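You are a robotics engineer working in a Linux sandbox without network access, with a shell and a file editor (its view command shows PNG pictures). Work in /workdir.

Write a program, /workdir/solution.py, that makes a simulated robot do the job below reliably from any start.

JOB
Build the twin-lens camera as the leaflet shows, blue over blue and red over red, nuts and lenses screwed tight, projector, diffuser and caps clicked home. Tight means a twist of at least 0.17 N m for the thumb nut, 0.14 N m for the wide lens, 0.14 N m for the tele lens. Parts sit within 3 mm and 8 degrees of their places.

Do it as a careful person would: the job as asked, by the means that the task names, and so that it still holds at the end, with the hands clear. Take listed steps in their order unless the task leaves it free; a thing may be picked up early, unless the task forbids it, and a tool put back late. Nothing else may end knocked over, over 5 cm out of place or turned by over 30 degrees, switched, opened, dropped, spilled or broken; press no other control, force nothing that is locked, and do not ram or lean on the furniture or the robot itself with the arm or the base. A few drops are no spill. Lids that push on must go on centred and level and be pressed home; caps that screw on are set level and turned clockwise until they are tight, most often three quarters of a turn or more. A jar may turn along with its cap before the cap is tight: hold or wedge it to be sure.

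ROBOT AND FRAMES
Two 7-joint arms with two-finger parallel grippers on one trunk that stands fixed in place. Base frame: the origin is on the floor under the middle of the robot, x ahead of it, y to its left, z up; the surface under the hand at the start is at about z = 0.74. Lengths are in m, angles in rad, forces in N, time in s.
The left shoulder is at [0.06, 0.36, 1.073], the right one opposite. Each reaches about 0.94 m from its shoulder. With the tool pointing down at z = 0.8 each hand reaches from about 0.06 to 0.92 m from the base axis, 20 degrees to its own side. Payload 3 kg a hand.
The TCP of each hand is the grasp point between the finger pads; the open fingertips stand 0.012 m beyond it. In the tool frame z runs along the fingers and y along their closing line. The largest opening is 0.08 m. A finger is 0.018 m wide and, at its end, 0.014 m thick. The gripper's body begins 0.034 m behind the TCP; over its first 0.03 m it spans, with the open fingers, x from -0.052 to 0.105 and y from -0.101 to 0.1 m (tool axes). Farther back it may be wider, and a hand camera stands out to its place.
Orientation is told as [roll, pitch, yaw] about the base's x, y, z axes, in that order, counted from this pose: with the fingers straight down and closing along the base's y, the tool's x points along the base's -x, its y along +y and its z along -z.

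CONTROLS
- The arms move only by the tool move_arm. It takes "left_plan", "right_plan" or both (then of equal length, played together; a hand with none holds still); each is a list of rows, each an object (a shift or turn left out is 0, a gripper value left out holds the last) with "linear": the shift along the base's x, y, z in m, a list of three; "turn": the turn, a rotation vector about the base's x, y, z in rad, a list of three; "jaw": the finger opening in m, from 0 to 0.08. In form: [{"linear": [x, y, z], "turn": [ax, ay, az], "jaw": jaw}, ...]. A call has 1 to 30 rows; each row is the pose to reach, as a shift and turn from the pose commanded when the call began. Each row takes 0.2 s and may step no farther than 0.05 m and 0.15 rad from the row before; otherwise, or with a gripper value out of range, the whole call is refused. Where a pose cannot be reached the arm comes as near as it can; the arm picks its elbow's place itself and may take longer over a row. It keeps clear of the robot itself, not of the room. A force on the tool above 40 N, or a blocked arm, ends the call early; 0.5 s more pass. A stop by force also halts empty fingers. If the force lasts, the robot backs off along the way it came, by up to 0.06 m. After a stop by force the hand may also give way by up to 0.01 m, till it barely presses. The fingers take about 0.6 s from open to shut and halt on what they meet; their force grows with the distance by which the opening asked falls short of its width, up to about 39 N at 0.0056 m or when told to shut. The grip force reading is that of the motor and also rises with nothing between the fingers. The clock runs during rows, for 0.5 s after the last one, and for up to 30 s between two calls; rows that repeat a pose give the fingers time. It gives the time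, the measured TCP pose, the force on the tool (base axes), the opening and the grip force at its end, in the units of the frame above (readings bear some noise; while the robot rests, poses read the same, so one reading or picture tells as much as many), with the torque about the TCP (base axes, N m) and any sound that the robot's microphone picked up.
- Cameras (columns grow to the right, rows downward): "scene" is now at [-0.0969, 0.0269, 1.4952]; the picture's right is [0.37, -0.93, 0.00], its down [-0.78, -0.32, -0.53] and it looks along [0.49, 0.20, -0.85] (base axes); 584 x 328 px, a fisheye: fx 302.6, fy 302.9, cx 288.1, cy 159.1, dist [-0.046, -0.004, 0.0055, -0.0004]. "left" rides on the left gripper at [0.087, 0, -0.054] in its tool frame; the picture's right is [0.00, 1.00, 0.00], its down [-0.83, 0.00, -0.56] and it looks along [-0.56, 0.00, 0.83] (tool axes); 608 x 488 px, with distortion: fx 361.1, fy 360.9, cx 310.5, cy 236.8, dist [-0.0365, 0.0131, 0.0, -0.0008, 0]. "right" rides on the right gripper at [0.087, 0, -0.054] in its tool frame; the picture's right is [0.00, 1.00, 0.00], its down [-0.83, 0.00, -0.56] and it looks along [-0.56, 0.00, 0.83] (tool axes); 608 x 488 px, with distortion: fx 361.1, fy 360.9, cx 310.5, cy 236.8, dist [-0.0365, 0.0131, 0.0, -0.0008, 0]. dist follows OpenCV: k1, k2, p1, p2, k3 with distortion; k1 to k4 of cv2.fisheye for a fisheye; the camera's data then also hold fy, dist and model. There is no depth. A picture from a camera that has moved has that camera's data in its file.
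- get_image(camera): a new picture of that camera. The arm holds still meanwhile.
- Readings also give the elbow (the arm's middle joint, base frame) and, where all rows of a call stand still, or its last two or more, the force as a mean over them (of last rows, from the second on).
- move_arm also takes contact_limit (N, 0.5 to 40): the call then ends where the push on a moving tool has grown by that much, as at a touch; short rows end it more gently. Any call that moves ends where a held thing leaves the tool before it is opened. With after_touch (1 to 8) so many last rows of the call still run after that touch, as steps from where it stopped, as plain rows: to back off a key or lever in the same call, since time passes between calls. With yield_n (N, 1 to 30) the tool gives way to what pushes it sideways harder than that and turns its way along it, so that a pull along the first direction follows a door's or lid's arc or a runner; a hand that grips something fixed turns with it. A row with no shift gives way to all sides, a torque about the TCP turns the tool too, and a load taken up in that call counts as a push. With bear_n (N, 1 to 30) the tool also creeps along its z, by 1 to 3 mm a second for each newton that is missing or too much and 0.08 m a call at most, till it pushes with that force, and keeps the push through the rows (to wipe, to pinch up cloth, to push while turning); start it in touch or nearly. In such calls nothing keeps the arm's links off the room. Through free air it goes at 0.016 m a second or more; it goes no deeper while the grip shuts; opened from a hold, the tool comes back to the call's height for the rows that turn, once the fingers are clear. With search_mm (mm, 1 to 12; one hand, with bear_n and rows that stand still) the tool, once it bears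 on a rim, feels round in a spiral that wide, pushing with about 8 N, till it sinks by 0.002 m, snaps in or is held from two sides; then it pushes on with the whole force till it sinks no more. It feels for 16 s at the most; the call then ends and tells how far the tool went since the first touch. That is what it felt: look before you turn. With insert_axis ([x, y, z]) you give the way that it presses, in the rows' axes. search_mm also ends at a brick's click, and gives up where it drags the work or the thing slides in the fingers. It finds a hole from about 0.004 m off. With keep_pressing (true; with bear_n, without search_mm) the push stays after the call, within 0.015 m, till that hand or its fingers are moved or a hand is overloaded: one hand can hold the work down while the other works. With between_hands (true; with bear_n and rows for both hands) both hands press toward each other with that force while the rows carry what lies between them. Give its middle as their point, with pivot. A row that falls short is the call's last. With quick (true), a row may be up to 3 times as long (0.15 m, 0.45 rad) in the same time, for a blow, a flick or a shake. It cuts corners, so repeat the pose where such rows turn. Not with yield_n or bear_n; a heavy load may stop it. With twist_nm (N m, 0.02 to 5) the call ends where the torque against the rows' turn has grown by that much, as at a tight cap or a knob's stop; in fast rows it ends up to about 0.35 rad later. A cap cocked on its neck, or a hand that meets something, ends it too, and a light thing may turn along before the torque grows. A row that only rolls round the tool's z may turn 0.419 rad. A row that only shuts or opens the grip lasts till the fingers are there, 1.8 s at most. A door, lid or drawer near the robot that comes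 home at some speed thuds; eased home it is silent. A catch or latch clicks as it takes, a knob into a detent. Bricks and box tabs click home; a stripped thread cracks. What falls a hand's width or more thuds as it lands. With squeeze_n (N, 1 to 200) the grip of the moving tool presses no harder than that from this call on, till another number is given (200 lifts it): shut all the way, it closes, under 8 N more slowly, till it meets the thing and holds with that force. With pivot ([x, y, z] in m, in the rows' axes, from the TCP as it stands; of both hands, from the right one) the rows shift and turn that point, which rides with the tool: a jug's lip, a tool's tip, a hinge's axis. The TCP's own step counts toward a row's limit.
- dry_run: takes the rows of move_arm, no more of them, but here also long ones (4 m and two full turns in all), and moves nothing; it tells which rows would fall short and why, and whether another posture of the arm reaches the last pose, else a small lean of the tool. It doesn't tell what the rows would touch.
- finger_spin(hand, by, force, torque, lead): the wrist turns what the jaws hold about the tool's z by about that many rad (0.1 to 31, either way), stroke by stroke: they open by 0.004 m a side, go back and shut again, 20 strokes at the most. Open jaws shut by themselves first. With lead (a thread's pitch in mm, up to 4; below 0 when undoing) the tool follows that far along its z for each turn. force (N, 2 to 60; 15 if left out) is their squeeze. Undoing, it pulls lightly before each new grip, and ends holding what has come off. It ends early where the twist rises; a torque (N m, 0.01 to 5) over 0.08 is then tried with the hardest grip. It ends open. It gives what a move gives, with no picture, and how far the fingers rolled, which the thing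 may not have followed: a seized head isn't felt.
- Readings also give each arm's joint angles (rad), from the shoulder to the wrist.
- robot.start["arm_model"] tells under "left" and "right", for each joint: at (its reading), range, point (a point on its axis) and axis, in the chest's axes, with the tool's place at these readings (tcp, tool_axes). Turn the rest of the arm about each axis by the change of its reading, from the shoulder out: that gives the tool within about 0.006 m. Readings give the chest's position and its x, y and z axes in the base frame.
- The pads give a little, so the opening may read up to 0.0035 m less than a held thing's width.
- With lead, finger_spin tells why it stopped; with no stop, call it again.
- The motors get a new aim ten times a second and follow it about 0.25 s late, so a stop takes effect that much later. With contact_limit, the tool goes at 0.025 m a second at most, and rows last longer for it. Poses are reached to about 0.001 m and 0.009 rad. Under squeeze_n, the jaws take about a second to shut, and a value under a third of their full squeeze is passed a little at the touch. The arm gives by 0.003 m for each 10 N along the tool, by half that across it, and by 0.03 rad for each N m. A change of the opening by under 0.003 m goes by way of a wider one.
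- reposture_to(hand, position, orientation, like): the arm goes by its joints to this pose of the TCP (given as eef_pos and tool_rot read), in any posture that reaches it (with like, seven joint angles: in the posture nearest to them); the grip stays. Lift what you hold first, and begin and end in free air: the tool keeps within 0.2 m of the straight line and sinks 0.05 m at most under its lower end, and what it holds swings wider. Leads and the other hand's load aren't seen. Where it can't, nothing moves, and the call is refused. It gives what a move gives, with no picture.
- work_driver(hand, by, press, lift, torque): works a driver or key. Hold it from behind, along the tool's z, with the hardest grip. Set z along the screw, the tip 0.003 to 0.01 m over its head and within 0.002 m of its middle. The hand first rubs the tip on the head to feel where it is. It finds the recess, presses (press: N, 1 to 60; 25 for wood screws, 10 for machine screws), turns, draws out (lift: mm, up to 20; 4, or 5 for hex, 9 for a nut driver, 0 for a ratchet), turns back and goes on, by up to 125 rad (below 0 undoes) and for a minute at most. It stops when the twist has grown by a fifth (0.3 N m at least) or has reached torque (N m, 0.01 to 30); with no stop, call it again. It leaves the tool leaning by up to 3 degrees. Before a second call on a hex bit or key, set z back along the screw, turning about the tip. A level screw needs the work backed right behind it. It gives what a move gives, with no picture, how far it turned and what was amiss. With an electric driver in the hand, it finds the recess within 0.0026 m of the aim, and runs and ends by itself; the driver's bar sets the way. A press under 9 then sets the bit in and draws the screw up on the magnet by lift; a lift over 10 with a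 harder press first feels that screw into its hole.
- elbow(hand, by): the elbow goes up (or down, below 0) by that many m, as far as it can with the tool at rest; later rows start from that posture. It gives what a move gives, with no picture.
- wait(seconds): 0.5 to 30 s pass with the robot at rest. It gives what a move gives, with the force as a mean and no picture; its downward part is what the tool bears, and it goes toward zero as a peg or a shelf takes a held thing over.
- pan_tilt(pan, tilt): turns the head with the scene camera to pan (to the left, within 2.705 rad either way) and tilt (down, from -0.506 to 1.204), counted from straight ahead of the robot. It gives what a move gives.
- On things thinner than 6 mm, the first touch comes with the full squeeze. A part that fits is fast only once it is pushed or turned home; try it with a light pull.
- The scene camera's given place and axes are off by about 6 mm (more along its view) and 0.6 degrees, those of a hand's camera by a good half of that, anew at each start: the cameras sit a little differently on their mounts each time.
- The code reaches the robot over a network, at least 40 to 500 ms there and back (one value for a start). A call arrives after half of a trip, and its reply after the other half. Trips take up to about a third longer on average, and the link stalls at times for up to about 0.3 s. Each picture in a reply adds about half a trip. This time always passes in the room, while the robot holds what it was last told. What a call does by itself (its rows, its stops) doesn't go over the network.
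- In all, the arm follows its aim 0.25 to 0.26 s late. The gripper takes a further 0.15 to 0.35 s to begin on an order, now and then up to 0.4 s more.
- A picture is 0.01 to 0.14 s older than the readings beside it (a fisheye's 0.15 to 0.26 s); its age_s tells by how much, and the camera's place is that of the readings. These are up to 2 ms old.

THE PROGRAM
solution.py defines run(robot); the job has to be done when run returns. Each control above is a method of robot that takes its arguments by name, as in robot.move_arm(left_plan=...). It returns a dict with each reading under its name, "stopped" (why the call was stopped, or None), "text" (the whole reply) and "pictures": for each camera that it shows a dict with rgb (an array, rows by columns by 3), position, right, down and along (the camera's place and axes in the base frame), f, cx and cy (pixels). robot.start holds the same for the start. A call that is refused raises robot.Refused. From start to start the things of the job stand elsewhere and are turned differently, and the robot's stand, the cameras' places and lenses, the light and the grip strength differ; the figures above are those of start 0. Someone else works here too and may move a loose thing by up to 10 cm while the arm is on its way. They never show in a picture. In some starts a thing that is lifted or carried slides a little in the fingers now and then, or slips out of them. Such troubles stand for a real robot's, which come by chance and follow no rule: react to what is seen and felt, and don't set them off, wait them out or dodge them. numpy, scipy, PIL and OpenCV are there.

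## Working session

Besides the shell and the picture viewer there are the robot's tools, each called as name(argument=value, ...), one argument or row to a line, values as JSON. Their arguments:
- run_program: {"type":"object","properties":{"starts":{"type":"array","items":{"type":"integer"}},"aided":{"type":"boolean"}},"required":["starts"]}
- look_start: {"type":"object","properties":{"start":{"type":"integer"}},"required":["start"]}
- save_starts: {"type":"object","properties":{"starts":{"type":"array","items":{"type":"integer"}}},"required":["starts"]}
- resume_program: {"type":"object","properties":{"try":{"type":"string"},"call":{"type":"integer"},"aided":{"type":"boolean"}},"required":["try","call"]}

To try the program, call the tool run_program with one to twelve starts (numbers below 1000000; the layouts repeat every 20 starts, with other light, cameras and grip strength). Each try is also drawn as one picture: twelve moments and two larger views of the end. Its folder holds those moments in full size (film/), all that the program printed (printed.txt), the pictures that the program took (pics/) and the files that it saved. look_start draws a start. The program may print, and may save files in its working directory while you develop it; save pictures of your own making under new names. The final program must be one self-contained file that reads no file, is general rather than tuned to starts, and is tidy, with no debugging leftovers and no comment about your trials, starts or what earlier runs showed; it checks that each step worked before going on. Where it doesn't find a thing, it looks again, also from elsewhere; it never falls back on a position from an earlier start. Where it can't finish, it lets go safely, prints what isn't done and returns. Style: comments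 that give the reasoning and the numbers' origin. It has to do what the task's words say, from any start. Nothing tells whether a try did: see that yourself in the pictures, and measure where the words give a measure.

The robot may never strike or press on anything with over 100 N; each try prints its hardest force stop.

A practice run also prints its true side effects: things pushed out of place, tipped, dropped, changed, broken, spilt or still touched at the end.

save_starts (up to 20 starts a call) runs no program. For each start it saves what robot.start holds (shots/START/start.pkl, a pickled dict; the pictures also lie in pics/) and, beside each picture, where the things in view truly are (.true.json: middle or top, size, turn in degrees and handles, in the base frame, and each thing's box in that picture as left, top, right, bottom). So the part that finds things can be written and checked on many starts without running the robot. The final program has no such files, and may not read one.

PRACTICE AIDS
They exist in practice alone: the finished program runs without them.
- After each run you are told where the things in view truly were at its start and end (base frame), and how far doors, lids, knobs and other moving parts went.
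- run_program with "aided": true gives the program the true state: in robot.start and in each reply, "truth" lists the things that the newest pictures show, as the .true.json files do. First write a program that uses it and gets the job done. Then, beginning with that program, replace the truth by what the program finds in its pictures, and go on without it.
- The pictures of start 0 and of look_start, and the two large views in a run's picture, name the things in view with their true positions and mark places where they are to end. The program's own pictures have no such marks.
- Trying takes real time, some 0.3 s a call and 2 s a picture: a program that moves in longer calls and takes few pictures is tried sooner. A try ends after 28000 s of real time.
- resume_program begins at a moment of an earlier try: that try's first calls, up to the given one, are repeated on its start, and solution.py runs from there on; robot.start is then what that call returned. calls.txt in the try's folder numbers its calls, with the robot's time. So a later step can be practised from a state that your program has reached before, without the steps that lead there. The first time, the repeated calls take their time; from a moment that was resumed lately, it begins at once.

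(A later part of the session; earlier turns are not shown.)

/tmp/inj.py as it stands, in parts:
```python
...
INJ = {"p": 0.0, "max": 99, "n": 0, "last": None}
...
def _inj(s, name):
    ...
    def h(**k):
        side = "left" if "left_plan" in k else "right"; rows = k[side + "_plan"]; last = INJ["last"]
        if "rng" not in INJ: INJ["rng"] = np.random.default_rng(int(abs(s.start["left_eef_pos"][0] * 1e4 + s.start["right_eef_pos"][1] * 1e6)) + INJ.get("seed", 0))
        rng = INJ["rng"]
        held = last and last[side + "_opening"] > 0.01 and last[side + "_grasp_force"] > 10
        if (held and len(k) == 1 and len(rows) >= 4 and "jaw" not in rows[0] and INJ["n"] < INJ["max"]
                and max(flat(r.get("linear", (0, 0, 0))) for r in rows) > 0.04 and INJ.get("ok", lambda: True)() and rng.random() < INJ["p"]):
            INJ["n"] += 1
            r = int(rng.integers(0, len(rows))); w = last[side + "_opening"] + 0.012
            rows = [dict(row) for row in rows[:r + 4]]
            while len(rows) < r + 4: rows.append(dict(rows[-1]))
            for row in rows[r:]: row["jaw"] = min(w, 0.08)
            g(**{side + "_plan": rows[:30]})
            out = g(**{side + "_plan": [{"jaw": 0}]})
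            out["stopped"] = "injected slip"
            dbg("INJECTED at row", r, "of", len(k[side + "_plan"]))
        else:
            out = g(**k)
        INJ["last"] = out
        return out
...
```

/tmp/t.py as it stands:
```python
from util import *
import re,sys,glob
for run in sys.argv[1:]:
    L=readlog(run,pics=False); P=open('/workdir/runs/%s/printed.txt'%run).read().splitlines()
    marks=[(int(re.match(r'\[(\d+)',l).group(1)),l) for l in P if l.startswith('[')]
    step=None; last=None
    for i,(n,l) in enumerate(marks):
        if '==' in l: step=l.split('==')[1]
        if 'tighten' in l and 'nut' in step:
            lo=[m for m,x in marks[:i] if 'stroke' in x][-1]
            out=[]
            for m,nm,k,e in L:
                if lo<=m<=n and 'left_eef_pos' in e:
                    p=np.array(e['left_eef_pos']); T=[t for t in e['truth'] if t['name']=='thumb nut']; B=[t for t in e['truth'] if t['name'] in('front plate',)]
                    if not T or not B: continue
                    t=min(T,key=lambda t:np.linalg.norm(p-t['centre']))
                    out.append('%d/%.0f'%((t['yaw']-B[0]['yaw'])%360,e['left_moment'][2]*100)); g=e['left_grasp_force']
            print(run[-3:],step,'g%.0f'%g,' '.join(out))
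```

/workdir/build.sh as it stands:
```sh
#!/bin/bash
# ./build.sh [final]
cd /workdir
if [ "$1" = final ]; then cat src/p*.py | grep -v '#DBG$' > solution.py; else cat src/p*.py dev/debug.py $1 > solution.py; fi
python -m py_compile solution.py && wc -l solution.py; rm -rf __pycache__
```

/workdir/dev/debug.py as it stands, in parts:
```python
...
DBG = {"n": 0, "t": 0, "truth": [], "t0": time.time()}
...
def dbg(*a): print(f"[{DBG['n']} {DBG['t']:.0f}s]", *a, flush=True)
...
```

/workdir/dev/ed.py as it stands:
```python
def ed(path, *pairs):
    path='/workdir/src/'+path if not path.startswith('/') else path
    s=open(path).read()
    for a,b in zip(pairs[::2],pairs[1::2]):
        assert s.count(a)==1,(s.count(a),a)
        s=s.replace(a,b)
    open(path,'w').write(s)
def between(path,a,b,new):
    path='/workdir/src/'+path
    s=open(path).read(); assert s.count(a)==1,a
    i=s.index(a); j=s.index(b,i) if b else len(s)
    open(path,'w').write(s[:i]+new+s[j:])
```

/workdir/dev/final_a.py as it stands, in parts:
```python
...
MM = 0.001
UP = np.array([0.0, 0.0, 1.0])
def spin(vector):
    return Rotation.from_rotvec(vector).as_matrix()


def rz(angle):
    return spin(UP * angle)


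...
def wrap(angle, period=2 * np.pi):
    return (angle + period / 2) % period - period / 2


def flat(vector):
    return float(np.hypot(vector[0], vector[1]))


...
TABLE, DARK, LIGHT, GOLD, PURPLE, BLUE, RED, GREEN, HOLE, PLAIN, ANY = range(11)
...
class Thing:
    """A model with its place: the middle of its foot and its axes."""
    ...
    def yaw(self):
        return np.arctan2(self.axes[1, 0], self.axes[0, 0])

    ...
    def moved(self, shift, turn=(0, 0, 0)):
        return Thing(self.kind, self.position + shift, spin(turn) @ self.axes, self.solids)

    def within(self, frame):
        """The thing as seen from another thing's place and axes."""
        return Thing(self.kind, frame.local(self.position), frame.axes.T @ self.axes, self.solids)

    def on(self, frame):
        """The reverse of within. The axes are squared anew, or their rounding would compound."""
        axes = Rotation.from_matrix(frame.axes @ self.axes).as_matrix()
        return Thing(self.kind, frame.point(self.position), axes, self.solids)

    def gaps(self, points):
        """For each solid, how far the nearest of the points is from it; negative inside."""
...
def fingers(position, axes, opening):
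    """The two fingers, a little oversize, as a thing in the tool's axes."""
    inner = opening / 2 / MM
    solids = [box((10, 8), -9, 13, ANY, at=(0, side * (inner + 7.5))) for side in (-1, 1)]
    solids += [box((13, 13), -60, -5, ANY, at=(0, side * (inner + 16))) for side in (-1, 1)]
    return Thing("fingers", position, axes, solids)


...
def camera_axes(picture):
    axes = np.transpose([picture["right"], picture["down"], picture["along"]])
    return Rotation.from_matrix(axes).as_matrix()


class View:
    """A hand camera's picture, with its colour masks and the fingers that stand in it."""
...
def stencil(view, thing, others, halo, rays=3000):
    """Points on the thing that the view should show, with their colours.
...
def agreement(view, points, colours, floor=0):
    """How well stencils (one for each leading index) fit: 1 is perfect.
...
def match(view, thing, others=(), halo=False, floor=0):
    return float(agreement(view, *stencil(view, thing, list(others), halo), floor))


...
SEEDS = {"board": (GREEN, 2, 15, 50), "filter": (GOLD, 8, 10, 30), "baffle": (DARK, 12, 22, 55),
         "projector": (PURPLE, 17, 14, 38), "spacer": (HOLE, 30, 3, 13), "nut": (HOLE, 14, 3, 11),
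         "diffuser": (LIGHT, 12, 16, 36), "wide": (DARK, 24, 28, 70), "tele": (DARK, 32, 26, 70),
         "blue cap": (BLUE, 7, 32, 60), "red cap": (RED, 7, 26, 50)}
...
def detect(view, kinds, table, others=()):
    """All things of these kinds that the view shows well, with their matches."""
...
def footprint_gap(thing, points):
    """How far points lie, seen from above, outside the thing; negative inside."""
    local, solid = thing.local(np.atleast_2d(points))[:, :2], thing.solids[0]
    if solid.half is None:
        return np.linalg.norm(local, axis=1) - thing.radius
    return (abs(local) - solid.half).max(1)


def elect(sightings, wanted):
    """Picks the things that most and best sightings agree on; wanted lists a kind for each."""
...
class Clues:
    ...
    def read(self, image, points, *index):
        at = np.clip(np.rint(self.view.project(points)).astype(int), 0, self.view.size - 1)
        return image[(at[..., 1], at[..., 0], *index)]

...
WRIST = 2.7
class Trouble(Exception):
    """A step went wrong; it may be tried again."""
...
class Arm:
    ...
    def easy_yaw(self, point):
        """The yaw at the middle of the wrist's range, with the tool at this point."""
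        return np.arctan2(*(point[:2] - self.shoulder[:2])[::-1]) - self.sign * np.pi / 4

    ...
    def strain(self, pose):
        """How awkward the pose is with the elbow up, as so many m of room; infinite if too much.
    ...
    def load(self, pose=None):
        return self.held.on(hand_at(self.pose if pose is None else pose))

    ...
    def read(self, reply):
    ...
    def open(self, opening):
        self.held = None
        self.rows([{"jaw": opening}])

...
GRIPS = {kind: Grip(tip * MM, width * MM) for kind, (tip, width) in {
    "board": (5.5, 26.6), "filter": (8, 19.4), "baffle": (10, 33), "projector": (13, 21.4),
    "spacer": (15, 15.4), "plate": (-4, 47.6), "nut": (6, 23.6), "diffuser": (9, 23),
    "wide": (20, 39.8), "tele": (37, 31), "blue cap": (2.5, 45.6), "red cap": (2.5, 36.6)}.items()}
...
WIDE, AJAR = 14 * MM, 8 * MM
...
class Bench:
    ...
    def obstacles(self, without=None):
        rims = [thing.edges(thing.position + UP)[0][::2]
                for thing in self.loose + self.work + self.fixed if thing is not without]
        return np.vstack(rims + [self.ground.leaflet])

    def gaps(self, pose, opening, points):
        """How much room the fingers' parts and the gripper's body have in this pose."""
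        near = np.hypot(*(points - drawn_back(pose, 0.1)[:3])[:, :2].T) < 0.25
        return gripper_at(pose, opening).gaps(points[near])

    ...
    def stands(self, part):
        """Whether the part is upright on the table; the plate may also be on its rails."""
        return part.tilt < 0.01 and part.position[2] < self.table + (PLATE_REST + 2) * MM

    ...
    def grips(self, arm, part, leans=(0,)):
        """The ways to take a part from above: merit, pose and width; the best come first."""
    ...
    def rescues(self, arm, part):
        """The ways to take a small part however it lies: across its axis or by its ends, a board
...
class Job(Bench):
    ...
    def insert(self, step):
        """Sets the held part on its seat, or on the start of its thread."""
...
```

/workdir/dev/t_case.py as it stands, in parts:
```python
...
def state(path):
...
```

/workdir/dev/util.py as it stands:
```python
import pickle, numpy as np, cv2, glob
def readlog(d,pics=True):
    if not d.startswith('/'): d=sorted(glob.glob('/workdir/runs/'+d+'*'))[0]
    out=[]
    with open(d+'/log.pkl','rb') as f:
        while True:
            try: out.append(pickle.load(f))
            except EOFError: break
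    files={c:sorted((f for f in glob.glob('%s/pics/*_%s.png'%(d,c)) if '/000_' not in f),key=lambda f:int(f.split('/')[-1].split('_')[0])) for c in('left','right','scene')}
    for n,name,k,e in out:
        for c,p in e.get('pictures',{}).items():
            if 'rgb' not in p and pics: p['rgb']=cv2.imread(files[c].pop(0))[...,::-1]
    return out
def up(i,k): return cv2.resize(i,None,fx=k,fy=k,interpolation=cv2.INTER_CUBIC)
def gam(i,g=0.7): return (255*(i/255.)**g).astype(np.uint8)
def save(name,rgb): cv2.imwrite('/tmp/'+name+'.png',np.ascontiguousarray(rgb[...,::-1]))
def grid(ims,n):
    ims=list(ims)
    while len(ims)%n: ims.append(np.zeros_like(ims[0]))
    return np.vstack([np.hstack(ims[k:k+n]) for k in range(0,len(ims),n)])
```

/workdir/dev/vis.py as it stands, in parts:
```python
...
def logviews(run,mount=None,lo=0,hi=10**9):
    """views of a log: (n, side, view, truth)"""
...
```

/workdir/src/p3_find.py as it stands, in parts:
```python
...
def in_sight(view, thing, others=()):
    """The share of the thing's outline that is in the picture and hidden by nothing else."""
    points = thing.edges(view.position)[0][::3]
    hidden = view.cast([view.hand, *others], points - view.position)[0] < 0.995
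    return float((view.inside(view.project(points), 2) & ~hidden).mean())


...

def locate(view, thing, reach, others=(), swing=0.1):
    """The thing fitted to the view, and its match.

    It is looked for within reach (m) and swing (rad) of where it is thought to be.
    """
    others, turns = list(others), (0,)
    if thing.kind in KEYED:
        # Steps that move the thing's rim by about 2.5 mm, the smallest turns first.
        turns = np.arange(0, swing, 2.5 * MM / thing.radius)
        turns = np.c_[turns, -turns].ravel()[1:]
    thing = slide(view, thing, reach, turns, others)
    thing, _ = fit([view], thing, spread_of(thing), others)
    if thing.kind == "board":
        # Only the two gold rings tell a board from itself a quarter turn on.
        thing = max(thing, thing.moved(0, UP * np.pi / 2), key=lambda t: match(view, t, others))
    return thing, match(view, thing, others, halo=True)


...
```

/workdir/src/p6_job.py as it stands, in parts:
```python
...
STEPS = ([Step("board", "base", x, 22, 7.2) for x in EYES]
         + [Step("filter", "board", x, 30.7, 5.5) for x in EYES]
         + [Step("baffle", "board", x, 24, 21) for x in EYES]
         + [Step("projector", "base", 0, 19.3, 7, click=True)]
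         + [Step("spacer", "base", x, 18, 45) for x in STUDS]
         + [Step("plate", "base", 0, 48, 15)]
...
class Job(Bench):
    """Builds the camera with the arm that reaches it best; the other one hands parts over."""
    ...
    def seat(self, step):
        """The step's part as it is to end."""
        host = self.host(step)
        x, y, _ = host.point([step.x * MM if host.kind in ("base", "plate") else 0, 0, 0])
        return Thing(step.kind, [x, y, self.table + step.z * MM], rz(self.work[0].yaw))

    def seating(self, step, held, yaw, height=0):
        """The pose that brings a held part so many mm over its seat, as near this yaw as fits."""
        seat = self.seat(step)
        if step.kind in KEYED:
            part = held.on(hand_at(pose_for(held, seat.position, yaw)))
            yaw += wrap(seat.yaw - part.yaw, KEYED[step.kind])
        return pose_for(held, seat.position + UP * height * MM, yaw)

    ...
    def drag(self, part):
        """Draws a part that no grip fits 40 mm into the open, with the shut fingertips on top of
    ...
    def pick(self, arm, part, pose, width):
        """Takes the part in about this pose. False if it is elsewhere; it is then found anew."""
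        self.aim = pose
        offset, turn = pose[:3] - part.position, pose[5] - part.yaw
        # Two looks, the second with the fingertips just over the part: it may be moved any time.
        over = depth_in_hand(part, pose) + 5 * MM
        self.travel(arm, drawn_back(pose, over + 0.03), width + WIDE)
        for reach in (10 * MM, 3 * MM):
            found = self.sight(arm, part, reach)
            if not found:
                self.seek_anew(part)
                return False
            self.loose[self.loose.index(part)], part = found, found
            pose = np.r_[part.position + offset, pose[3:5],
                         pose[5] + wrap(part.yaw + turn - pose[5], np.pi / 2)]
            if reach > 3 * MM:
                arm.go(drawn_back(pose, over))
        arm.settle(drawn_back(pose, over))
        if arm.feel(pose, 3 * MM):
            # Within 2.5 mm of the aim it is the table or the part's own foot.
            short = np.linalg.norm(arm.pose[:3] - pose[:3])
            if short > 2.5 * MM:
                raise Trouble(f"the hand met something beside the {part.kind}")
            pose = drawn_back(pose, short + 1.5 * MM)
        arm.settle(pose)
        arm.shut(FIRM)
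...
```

View /tmp/a.png

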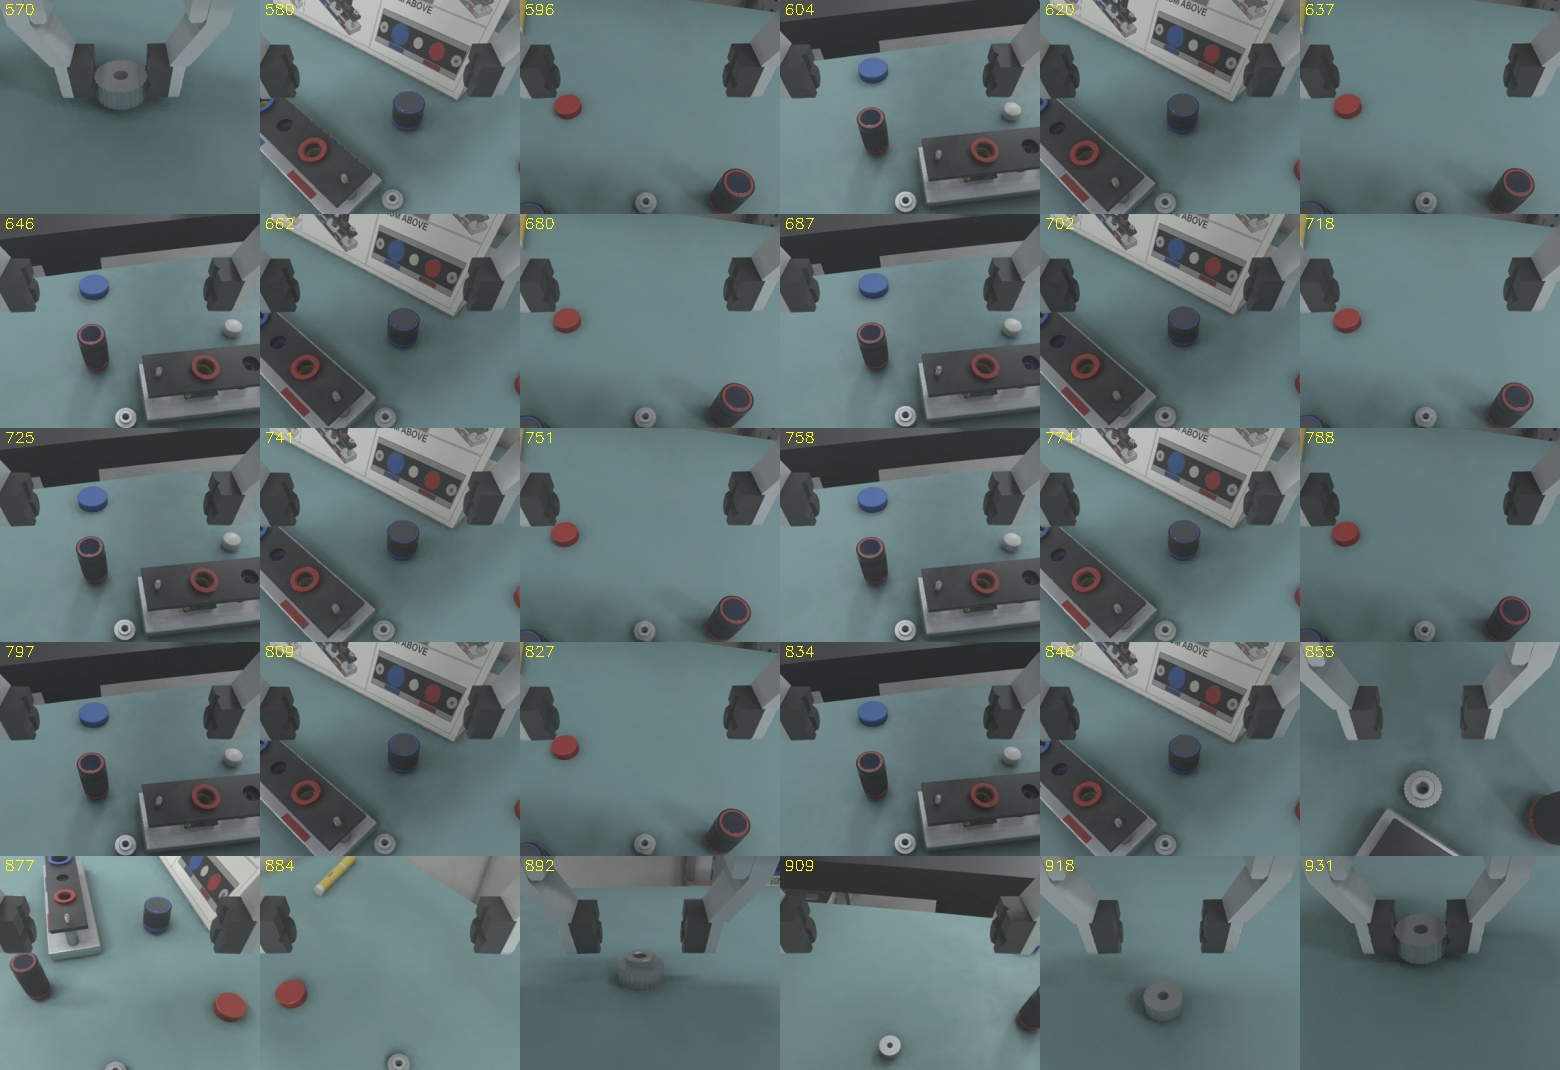

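```bash
cd /workdir/dev; cat > t_218.py <<'E'
from t_case import *
def picview(run,n,mount=(.0012,-.0422,-.0951,0,0,0),opening=.08):
    f=glob.glob('/workdir/runs/%s/pics/%03d_*.json'%(run,n))[0]; p=json.load(open(f)); p['rgb']=cv2.imread(f[:-5]+'.png')[...,::-1]
    A=camera_axes(p); m=np.array(mount); T=A@np.array([[0,1,0],[-.83,0,-.56],[-.56,0,.83]])
    return View(p,fingers(np.array(p['position'])-A@m[:3],Rotation.from_matrix(T).as_matrix(),opening),m)
def make():
    job=state('/tmp/res158.pkl'); B=Thing('base',[.537,.202,.74],rz(np.radians(-94)))
    job.work=[t.within(job.work[0]).on(B) for t in job.work[:11]]
    V=[picview('039_start218',n) for n in (577,580,585)]
    job.loose=elect([s for v in V for s in detect(v,SEEDS,.74)],['tele','wide','red cap','blue cap','diffuser'])
    nut=Thing('nut',[.558,.066,.754],spin([np.pi,0,0])); job.loose.append(nut)
    return job,nut
if __name__=='__main__':
    job,nut=make()
    for t in job.loose+job.work[:1]: print(t.kind,t.position*1000,footprint_gap(t,nut.middle)*1000)
    for a in job.arms: print(a.side,[(round(m,2),np.degrees(p[3:]),w) for m,p,w in job.rescues(a,nut)[:2]])
    for t in list(job.loose[:-1]):
        job.loose.remove(t); print('without',t.kind,[len(job.rescues(a,nut)) for a in job.arms]); job.loose.insert(0,t)
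E
./py t_218.py; sed -n '560,585p' ../runs/039_start218/calls.txt | awk '{printf "%s:%s:%s ",$1,$2,substr($4,1,4)}'
```

```text
red cap [696.51 -39.96 740.  ] [155.99]
diffuser [458.62 229.2  740.  ] [179.28]
blue cap [338.22  51.81 740.  ] [197.24]
wide [660.65 119.53 740.  ] [95.87]
tele [478.49  42.02 740.  ] [67.25]
nut [558.  66. 754.] [-11.8]
base [537. 202. 740.] [21.9]
left []
right []
without red cap [0, 0]
without diffuser [0, 0]
without blue cap [0, 0]
without wide [3, 3]
without tele [5, 3]
560:791.9:move 561:792.6:move 562:796.7:move 563:797.5:move 564:798.5:wait 565:798.6:get_ 566:802.7:move 567:804.2:repo 568:805.3:wait 569:805.4:get_ 570:810.9:move 571:813.2:move 572:814.7:repo 573:815.7:wait 574:815.8:get_ 575:836.3:move 576:837.3:move 577:838.7:move 578:839.6:move 579:842.4:move 580:844.0:move 581:844.7:move 582:849.0:move 583:849.7:move 584:850.8:wait 585:850.9:get_ 
```

```bash
cd /workdir/dev; cat > /tmp/e.py <<'E'
from ed import *
between('p6_job.py','''            nearest = sorted(self.loose, key=lambda thing: (''','''                raise Trouble(f"there is no room to take''','''            if not any(map(self.shift, chain([part], self.hindrances(part)))) \\
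                    and not self.drag(part):
''')
between('p6_job.py','''    def shift(self, part):''','''        if options:
            arm, _, pose''','''    def takes(self, part):
        """Each arm's best way to take a part, leaning if need be: arm, merit, pose and width."""
        return [(arm, *grip) for arm in self.arms for grip in (
            self.grips(arm, part, np.linspace(-0.45, 0.45, 7))
            if self.stands(part) or part.kind == "plate" else self.rescues(arm, part))[:1]]

    def hindrances(self, part):
        """The part's neighbours, the nearest first: all that are as close as the fingers need
        (40 mm), and those within the gripper's width whose absence would let it be taken."""
        loose = self.loose
        for other in sorted(loose, key=lambda thing: footprint_gap(thing, part.middle)):
            gap = footprint_gap(other, part.middle) - part.radius
            if other is not part and gap < 0.13:
                self.loose = [thing for thing in loose if thing is not other]
                hinders, self.loose = gap < 0.04 or self.takes(part), loose
                if hinders:
                    yield other

    def shift(self, part):
        """Has either arm move a part to a free place; False if neither can."""
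        options = self.takes(part)
''')
E
./py /tmp/e.py; cat >> t_218.py <<'E'
    print([t.kind for t in job.hindrances(nut)])
E
./py t_218.py | tail -1
cat > /tmp/x.py <<'E'

del STEPS[2:]
_seatings = Job.seatings
def seatings(self, step, held, room):
    out = _seatings(self, step, held, room)
    if room < 0:
        dbg("  seatings", len(out), "held yaw", round(np.degrees(held.yaw)), held.position * 1000)
        if not out:
            arm, points = self.builder, self.obstacles()
            for turn in np.arange(-WRIST, WRIST, 1.3):
                pose = self.seating(step, held, arm.easy_yaw(self.seat(step).position) + turn)
                dbg("    ", round(np.degrees(pose[5] - self.work[0].yaw)), arm.strain(pose), self.gaps(pose, GRIPS[step.kind].width + AJAR, points) * 1000)
    return out
Job.seatings = seatings
_sight = Job.sight
def sight(self, arm, part, *a):
    f = _sight(self, arm, part, *a)
    T = min((t for t in DBG["truth"] if t["name"] == "sensor board"), key=lambda t: flat(part.position - t["centre"]), default=None)
    if f and T: dbg("  yaw was", round(np.degrees(part.yaw)) % 180, "is", round(np.degrees(f.yaw)) % 180, "true", T["yaw"] % 180, "hand", round(np.degrees(arm.pose[5])))
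    return f
Job.sight = sight
E
cd ..; ./build.sh /tmp/x.py
```

```text
['tele', 'wide']
2038 solution.py
```

run_program(
  starts=[210,205],
  aided=true,
)

```text
start 210: the program ran to its end; ended at 317 s after 198 calls; force stops 0; side effects: none; picture: runs/040_start210/film.png
truly, at the start (base frame, m): camera base middle [0.665, 0.17, 0.771], turned -90.0 degrees; sensor board middle [0.769, 0.268, 0.747], turned 89.0 degrees; filter cell middle [0.756, 0.168, 0.747], turned -123.0 degrees; light baffle middle [0.55, 0.167, 0.751], turned 67.0 degrees; spacer middle [0.81, 0.2, 0.755], turned 54.0 degrees; sensor board middle [0.506, 0.529, 0.747], turned -60.0 degrees; filter cell middle [0.569, 0.296, 0.747], turned 3.0 degrees; spacer middle [0.671, -0.011, 0.755], turned -55.0 degrees; front plate middle [0.679, 0.425, 0.759], turned -76.0 degrees; thumb nut middle [0.771, -0.06, 0.747], turned -39.0 degrees; thumb nut middle [0.77, 0.089, 0.747], turned 127.0 degrees; dot projector middle [0.599, 0.021, 0.753], turned 8.0 degrees; diffuser middle [0.794, -0.192, 0.749], turned 24.0 degrees; wide lens middle [0.535, -0.128, 0.76], turned 95.0 degrees; lens cap middle [0.483, 0.173, 0.746], turned -8.0 degrees; tele lens middle [0.699, -0.129, 0.77], turned -173.0 degrees
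truly, at the end (base frame, m): camera base middle [0.665, 0.17, 0.771], turned -90.0 degrees; sensor board middle [0.666, 0.22, 0.769], turned 90.0 degrees; filter cell middle [0.756, 0.168, 0.747], turned -123.0 degrees; light baffle middle [0.55, 0.167, 0.751], turned 67.0 degrees; spacer middle [0.81, 0.2, 0.755], turned 54.0 degrees; sensor board middle [0.665, 0.12, 0.769], turned -90.0 degrees; filter cell middle [0.569, 0.296, 0.747], turned 3.0 degrees; light baffle middle [0.792, 0.507, 0.751], turned 50.0 degrees; spacer middle [0.671, -0.011, 0.755], turned -55.0 degrees; front plate middle [0.679, 0.425, 0.759], turned -76.0 degrees; thumb nut middle [0.771, -0.06, 0.747], turned -39.0 degrees; thumb nut middle [0.77, 0.089, 0.747], turned 127.0 degrees; dot projector middle [0.599, 0.021, 0.753], turned 8.0 degrees; diffuser middle [0.794, -0.192, 0.749], turned 24.0 degrees; wide lens middle [0.535, -0.128, 0.76], turned 95.0 degrees; lens cap middle [0.483, 0.173, 0.746], turned -8.0 degrees
16046609075209 [-1.3 -0.1  0.4 15.5  6.2 16.8 23.8 42.1 77.1]
[137 227s]      105 0.001601560148994747 [-1.1 -0.1 15.5 -0.4  6.2 16.8 23.8 42.2 77.2]
[137 227s]      105 0.001601560148994746 [-1.1 -0.1 15.5 -0.4  6.2 16.8 23.8 42.2 77.2]
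[137 227s]      105 0.001601560148994746 [-1.1 -0.1 15.5 -0.4  6.2 16.8 23.8 42.2 77.2]
board: there is no room to seat the board
[138 229s]   set down left board [788.4 329.5 757.5] [  0.    0.  -47.4] 0.0 True
[145 243s]   pick board [ 0.4 -0.   0. ] 0.92 T[-0.5 -0.2  0. ]yaw0
[145 243s]   yaw was 28 is 27 true 27.0 hand -137
[148 246s]   pick board [0.  0.1 0. ] 0.94 T[-0.5 -0.3  0. ]yaw0
[148 246s]   yaw was 27 is 27 true 27.0 hand -138
[154 252s]   pick board [-0.3 -0.1  0. ] 0.9 T[-0.3 -0.2  0. ]yaw0
[154 252s]   yaw was 27 is 27 true 27.0 hand -138
[154 252s]   held [-0.2 -0.1 17.5] 0.0254 T[-0.3 -0.2  0. ]yaw0
[155 254s]   seatings 3 held yaw -165 [-0.2 -0.  17.5]
[160 262s]   grip [-0.3 -0.   0.1] [-0.  -0.4 -0.1] 0.79 0.89 T[-0.2  0.2  0.6]yaw-0 T[-0.3  0.4  0.7]yaw-0
[160 262s]   work [-0.2  0.5  0. ] -0.0018 0.72 0.9 T[ 0.5 -0.8 -0.1]yaw0
[160 262s]   host [0. 0. 0.] 0.0 0.72
[161 264s]   aim T[-0.2  0.  -0. ]yaw0 T[ 0.5 -0.8 -0.1]yaw0
[162 266s]   touch -0.2  T[ 0.5 -0.4  0.2]yaw0
[166 270s]   work [ 0.  -0.1  0. ] 0.0002 0.79 0.96 T[ 0.5 -0.7 -0.1]yaw0
[166 270s]   confirm board [0.6 0.1 0. ] -0.0004 0.81 0.94 T[ 0.8 -0.8  0. ]yaw0 T[ 1.3 -0.7  0. ]yaw0
[166 270s] == board 50
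[170 277s]   pick board [-0.3  0.3  0. ] 0.96 T[ 0.5 -0.6  0. ]yaw0
[170 277s]   yaw was 120 is 120 true 120.0 hand -45
[173 280s]   pick board [-0.  -0.2  0. ] 0.93 T[ 0.5 -0.4  0. ]yaw0
[173 280s]   yaw was 120 is 120 true 120.0 hand -45
[182 291s]   pick board [0.1 0.3 0. ] 0.89 T[0.4 0.3 0. ]yaw0
[182 291s]   yaw was 120 is 120 true 120.0 hand -45
[182 291s]   held [ 0. -0. 17.] 0.0254 T[0.4 0.3 0. ]yaw0
[183 292s]   seatings 3 held yaw -165 [ 0.  0. 17.]
[189 303s]   grip [-0.6  0.   3. ] [ 0.  -0.4  0.1] 0.8 0.89 T[-0.2 -0.4 -3.2]yaw0 T[-0.3  0.1 -0.2]yaw0
[189 303s]   grip changed
[189 303s]   work [ 0.4 -0.1  0. ] 0.0017 0.82 0.91 T[ 0.  -0.7 -0.1]yaw0
[189 303s]   host [-0.   0.1  0. ] 0.0 0.84
[192 307s]   aim T[-0.2  0.1  0. ]yaw0 T[ 0.  -0.8 -0.1]yaw0
[193 309s]   touch -0.3  T[-0.2 -0.2  0.3]yaw0
[197 313s]   work [-0.1 -0.3  0. ] 0.0006 0.89 0.91 T[ 0.1 -0.5 -0.1]yaw-0
[197 313s]   confirm board [0.3 0.2 0. ] 0.0009 0.77 0.93 T[-0.2 -0.7  0. ]yaw-0 T[ 0.1 -0.5  0. ]yaw-0
The camera is built.
[198 317s] real time 216 cpu 42

start 205: the program ran to its end; ended at 236 s after 156 calls; force stops 0; side effects: none; picture: runs/040_start205/film.png
truly, at the start (base frame, m): camera base middle [0.533, 0.24, 0.771], turned -172.0 degrees; sensor board middle [0.628, 0.372, 0.747], turned -64.0 degrees; filter cell middle [0.453, 0.48, 0.747], turned 35.0 degrees; light baffle middle [0.447, 0.381, 0.751], turned -33.0 degrees; spacer middle [0.573, 0.043, 0.755], turned -165.0 degrees; sensor board middle [0.592, 0.12, 0.747], turned -105.0 degrees; light baffle middle [0.54, 0.565, 0.751], turned -65.0 degrees; spacer middle [0.618, -0.173, 0.755], turned 72.0 degrees; front plate middle [0.64, 0.535, 0.759], turned -73.0 degrees; thumb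 nut middle [0.43, 0.053, 0.747], turned 6.0 degrees; thumb nut middle [0.484, -0.117, 0.747], turned -37.0 degrees; dot projector middle [0.631, 0.042, 0.753], turned -142.0 degrees; diffuser middle [0.452, -0.166, 0.749], turned -22.0 degrees; wide lens middle [0.553, 0.37, 0.76], turned -84.0 degrees; lens cap middle [0.689, 0.034, 0.746], turned 6.0 degrees; tele lens middle [0.747, 0.206, 0.77], turned -122.0 degrees
truly, at the end (base frame, m): camera base middle [0.533, 0.24, 0.771], turned -172.0 degrees; sensor board middle [0.483, 0.232, 0.769], turned 9.0 degrees; filter cell middle [0.453, 0.48, 0.747], turned 35.0 degrees; light baffle middle [0.447, 0.381, 0.751], turned -33.0 degrees; spacer middle [0.573, 0.043, 0.755], turned -165.0 degrees; sensor board middle [0.582, 0.247, 0.769], turned 8.0 degrees; light baffle middle [0.54, 0.565, 0.751], turned -65.0 degrees; spacer middle [0.618, -0.173, 0.755], turned 72.0 degrees; front plate middle [0.64, 0.535, 0.759], turned -73.0 degrees; thumb nut middle [0.43, 0.053, 0.747], turned 6.0 degrees; thumb nut middle [0.484, -0.117, 0.747], turned -37.0 degrees; dot projector middle [0.631, 0.042, 0.753], turned -142.0 degrees; diffuser middle [0.452, -0.166, 0.749], turned -22.0 degrees; wide lens middle [0.553, 0.37, 0.76], turned -84.0 degrees; lens cap middle [0.689, 0.034, 0.746], turned 6.0 degrees; tele lens middle [0.747, 0.206, 0.77], turned -122.0 degrees
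ard [  0.4 -43.  -89.9  -2.9   0.9   4.6] [592.2 119.4 740. ] 0.774385703648548
[98 140s]   stock base [532.8 239.8 740. ] -172 [0.94, 0.92, 0.91, 0.89]
[98 140s]   stock board [628.1 371.4 740. ] -64 [0.93, 0.92, 0.89, 0.83, 0.76, 0.74]
[98 140s]   stock board [592.  118.7 740. ] 75 [0.92, 0.89, 0.86, 0.72]
[98 140s]   wrong 139 leaflet 1720
[98 140s] == board -50
[100 165s]   unwind right -0.41 -> -0.038 [ 0.2  0.1 -0.3  2.   0.  -2. ]
[103 170s]   pick board [0.2 0.7 0. ] 0.94 T[-0.2  0.6  0. ]yaw0
[103 170s]   yaw was 75 is 75 true 75.0 hand -90
[106 172s]   pick board [-0.2 -0.1  0. ] 0.95 T[0.  0.7 0. ]yaw0
[106 172s]   yaw was 75 is 75 true 75.0 hand -90
[115 181s]   pick board [-0.2 -0.5  0. ] 0.94 T[0.2 1.2 0. ]yaw0
[115 181s]   yaw was 75 is 75 true 75.0 hand -91
[115 181s]   held [-0.6 -0.  16.9] 0.0257 T[0.2 1.2 0. ]yaw0
[116 182s]   seatings 5 held yaw 15 [-0.6  0.  16.9]
[121 191s]   grip [-0.2 -0.   2.4] [ 0.  -0.1  0.1] 0.89 0.91 T[-0.4 -0.1 -2.6]yaw0 T[-0.6 -0.1 -0.2]yaw0
[121 191s]   grip changed
[121 191s]   work [0.3 0.4 0. ] 0.0012 0.68 0.91 T[-0.1 -0.2 -0.1]yaw-0
[121 191s]   host [-0.  0.  0.] -0.0006 0.63
[125 195s]   aim T[-1.  -0.5 -0. ]yaw0 T[-0.  -0.2 -0.1]yaw-0
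[126 197s]   touch -0.3  T[-0.5 -0.   0.3]yaw-0
[130 201s]   work [-0.  -0.3  0. ] 0.0005 0.69 0.91 T[-0.   0.1 -0.1]yaw-0
[130 201s]   confirm board [-0.1 -0.6  0. ] -0.0063 0.81 0.91 T[-0.4  0.3  0. ]yaw-0 T[-0.5 -0.3  0. ]yaw-0
[130 201s] == board 50
[133 206s]   pick board [0.4 0.7 0. ] 0.89 T[-0.5 -0.2  0. ]yaw0
[133 206s]   yaw was 116 is 116 true 116.0 hand -49
[136 208s]   pick board [-0.1 -0.5  0. ] 0.96 T[-0.5  0.3  0. ]yaw0
[136 208s]   yaw was 116 is 116 true 116.0 hand -49
[141 214s]   pick board [0.3 0.  0. ] 0.94 T[-0.8  0.3  0. ]yaw0
[141 214s]   yaw was 116 is 116 true 116.0 hand -50
[141 214s]   held [ 0.2 -0.1 17.7] 0.0256 T[-0.8  0.3  0. ]yaw0
[142 215s]   seatings 5 held yaw -165 [ 0.2 -0.  17.7]
[147 222s]   grip [ 0.2 -0.  -0.2] [-0.   0.  -0.2] 0.86 0.9 T[-1.4 -0.4  0.1]yaw1 T[-1.2 -0.4 -0.1]yaw0
[147 222s]   work [0.3 0.5 0. ] -0.0022 0.79 0.93 T[-0.4 -0.5 -0.1]yaw-0
[147 222s]   host [-0. -0.  0.] -0.0002 0.77
[150 226s]   aim T[-0.9 -0.6  0.4]yaw1 T[-0.3 -0.5 -0.1]yaw-0
[151 228s]   touch -0.1  T[-0.8 -0.4  0.1]yaw1
[155 231s]   work [-0.2 -0.3  0. ] 0.001 0.79 0.95 T[-0.2 -0.2 -0.1]yaw-0
[155 231s]   confirm board [-0.2 -0.8  0. ] 0.0025 0.82 0.92 T[-0.5 -0.1  0. ]yaw0 T[-0.7 -0.9  0. ]yaw1
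The camera is built.
[156 236s] real time 176 cpu 44
```

```bash
cd /workdir; grep -v stock runs/040_start210/printed.txt | sed -n '4,24p' | cut -c1-170; grep -n "def hindrances" -A12 src/p6_job.py | head -20; md5sum dev/final_a.py solution.py
```

```text
[95 153s]   unwind right -0.38 -> 0.005 [ 0.4  0.5 -0.2  0.   3.  -3. ]
[100 158s] calibrate right board [  0.6 -40.4 -96.5  -8.1   2.1  -2.3] [768.6 269.  740. ] 0.926829268292683
[100 158s]   wrong 135 leaflet 1720
[100 158s] == board -50
[104 184s]   pick board [-0.6  0.9  0. ] 0.94 T[-0.  -0.8  0. ]yaw-0
[104 184s]   yaw was 89 is 89 true 89.0 hand -46
[107 187s]   pick board [ 0.3 -0.1  0. ] 0.95 T[-0.3 -0.7  0. ]yaw-0
[107 187s]   yaw was 89 is 89 true 89.0 hand -45
[116 197s]   pick board [-0.4  0.3  0. ] 0.95 T[0.1 0.  0. ]yaw-0
[116 197s]   yaw was 89 is 179 true 89.0 hand -45
[116 197s]   held [ 0.3  0.2 17.1] 0.0257 T[0.1 0.  0. ]yaw-0
[117 199s]   seatings 0 held yaw -45 [ 0.3  0.  17.1]
[117 199s]      -45 0.001793891753015931 [-2.9 -2.9 15.1 15.1  6.1 31.1 13.9 41.9 76.6]
[117 199s]      -45 0.0017938917530159336 [-2.9 -2.9 15.1 15.1  6.1 31.1 13.9 41.9 76.6]
[117 199s]      -45 0.001793891753015931 [-2.9 -2.9 15.1 15.1  6.1 31.1 13.9 41.9 76.6]
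[117 199s]      135 0.0032446884691312993 [-2.9 -2.9 15.1 15.1  5.7 12.7 31.4 41.7 76.7]
[117 199s]      135 0.0032446884691312967 [-2.9 -2.9 15.1 15.1  5.7 12.7 31.4 41.7 76.7]
board: there is no room to seat the board
[118 201s]   set down left board [788.2 329.8 757.2] [  0.    0.  -47.4] 0.0 True
[125 214s]   pick board [-0.2 -0.7  0. ] 0.95 T[0.6 0.2 0. ]yaw-0
[125 214s]   yaw was 178 is 87 true 87.0 hand 13
117:    def hindrances(self, part):
118-        """The part's neighbours, the nearest first: all that are as close as the fingers need
119-        (40 mm), and those within the gripper's width whose absence would let it be taken."""
120-        loose = self.loose
121-        for other in sorted(loose, key=lambda thing: footprint_gap(thing, part.middle)):
122-            gap = footprint_gap(other, part.middle) - part.radius
123-            if other is not part and gap < 0.13:
124-                self.loose = [thing for thing in loose if thing is not other]
125-                hinders, self.loose = gap < 0.04 or self.takes(part), loose
126-                if hinders:
127-                    yield other
128-
129-    def shift(self, part):
92b8fe17e10cb331308b709e801d2f93  dev/final_a.py
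151fb1a6840067040bb705792ee8a1e1  solution.py
```

```bash
cd /workdir/dev; cat > /tmp/e.py <<'E'
from ed import *
ed('p3_find.py','''        # Only the two gold rings tell a board from itself a quarter turn on.
        thing = max(thing, thing.moved(0, UP * np.pi / 2), key=lambda t: match(view, t, others))
''','''        # Only the two gold rings tell a board from itself a quarter turn on. A finger may hide
        # them, so it takes gold that is really seen to change the yaw.
        turned = thing.moved(0, UP * np.pi / 2)
        if gold_share(view, turned, others) > gold_share(view, thing, others) + 0.2:
            thing = turned
''','''def locate(view''','''def gold_share(view, thing, others):
    points, colours = stencil(view, thing, others, halo=False)
    return agreement(view, points[colours == GOLD], colours[colours == GOLD])


def locate(view''')
ed('p6_job.py','''        """Takes the part in about this pose. False if it is elsewhere; it is then found anew."""
''','''        """Takes the part in about this pose. False if it lies elsewhere or otherwise than was
        thought; it has then been found anew."""
''','''            self.loose[self.loose.index(part)], part = found, found
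            pose = np.r_[part.position + offset, pose[3:5],
                         pose[5] + wrap(part.yaw + turn - pose[5], np.pi / 2)]
''','''            self.loose[self.loose.index(part)], part = found, found
            swing = wrap(part.yaw + turn - pose[5])
            if abs(swing) > 0.5:
                return False
            pose = np.r_[part.position + offset, pose[3:5], pose[5] + swing]
''')
E
./py /tmp/e.py; cat > t_gold.py <<'E'
from vis import *
import re,collections
C=collections.Counter(); shares=[]
for d in sorted(glob.glob('/workdir/runs/040_*'))+sorted(glob.glob('/workdir/runs/032_*'))[int(sys.argv[1])::2]:
    run=d.split('/')[-1]; txt=open(d+'/printed.txt').read()
    M={s:np.array(m.split(),float)/1000 for s,m in re.findall(r'calibrate (\w+) [\w ]+?\[(.*?)\]',txt)}
    ns={int(n) for n in re.findall(r'\[(\d+) \d+s\]   pick board',txt)}
    for v in logviews(run,M,0,max(ns)):
        for t in v.truth or []:
            if t['name']!='sensor board' or t['tilt'] or t['centre'][2]>.75: continue
            b=Thing('board',[*t['centre'][:2],.74],rz(np.radians(t['yaw'])))
            if v.n in ns and flat(b.position-v.hand.position)<.02:
                held=v.hand.position[2]<.762; g=[float(gold_share(v,x,[])) for x in (b,b.moved(0,UP*np.pi/2))]
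                for off in (0,90):
                    f,s=locate(v,b.moved(0,UP*np.radians(off)),3*MM)
                    C[('held' if held else 'over','prior off %d'%off,abs(wrap(f.yaw-b.yaw,np.pi))<.1)]+=1
                shares.append(g)
            elif v.n<60 and in_sight(v,b)>.9:
                F=[f for s,f in detect(v,['board'],.74) if flat(f.position-b.position)<.012]
                C[('survey',bool(F) and abs(wrap(F[0].yaw-b.yaw,np.pi))<.2 if F else 'missed')]+=1
print(sorted(C.items(),key=str)); s=np.array(shares); print('true rings',np.sort(s[:,0])[:8],'false rings',np.sort(s[:,1])[-5:])
E
./py t_gold.py 0 & ./py t_gold.py 1; wait
```

```text
[(('held', 'prior off 0', np.True_), 15), (('held', 'prior off 90', np.True_), 15), (('over', 'prior off 0', np.True_), 32), (('over', 'prior off 90', np.True_), 32), (('survey', 'missed'), 20), (('survey', np.True_), 56)]
true rings [0.28 0.56 0.56 0.56 0.56 0.59 0.59 0.61] false rings [0. 0. 0. 0. 0.]
[(('held', 'prior off 0', np.True_), 15), (('held', 'prior off 90', np.True_), 15), (('over', 'prior off 0', np.True_), 32), (('over', 'prior off 90', np.True_), 32), (('survey', 'missed'), 29), (('survey', np.True_), 68)]
true rings [0.53 0.56 0.56 0.56 0.59 0.61 0.61 0.63] false rings [0. 0. 0. 0. 0.]
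```

```bash
cd /workdir/dev; sed -e 's/^import re,collections/import re,collections,vis\nvis_g=gold_share\nlocate.__globals__["gold_share"]=lambda v,t,o: 1000*match(v,t,o)/' t_gold.py > /tmp/t.py; (./py /tmp/t.py 0 | head -1 & ./py /tmp/t.py 1 | head -1; wait) | sed 's/np\.//g'
cd ..; (sed 's/r = int(rng.integers(0, len(rows)));/r = max(0, len(rows) - int(rng.integers(2, 7)));/' dev/inject.py; cat <<'E'
INJ["p"], INJ["max"] = 0.3, 5; DBG["limit"] = 4200
_lu = Job.line_up
def line_up(self, step):
    INJ["in"] = True
    try: return _lu(self, step)
    finally: INJ["in"] = False
Job.line_up = line_up
INJ["ok"] = lambda: INJ.get("in")
E
) > /tmp/inj.py; ./build.sh /tmp/inj.py
```

```text
[(('held', 'prior off 0', False_), 1), (('held', 'prior off 0', True_), 14), (('held', 'prior off 90', False_), 1), (('held', 'prior off 90', True_), 14), (('over', 'prior off 0', True_), 32), (('over', 'prior off 90', True_), 32), (('survey', 'missed'), 20), (('survey', True_), 56)]
[(('held', 'prior off 0', False_), 1), (('held', 'prior off 0', True_), 14), (('held', 'prior off 90', False_), 1), (('held', 'prior off 90', True_), 14), (('over', 'prior off 0', True_), 32), (('over', 'prior off 90', True_), 32), (('survey', 'missed'), 29), (('survey', True_), 68)]
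2066 solution.py
```

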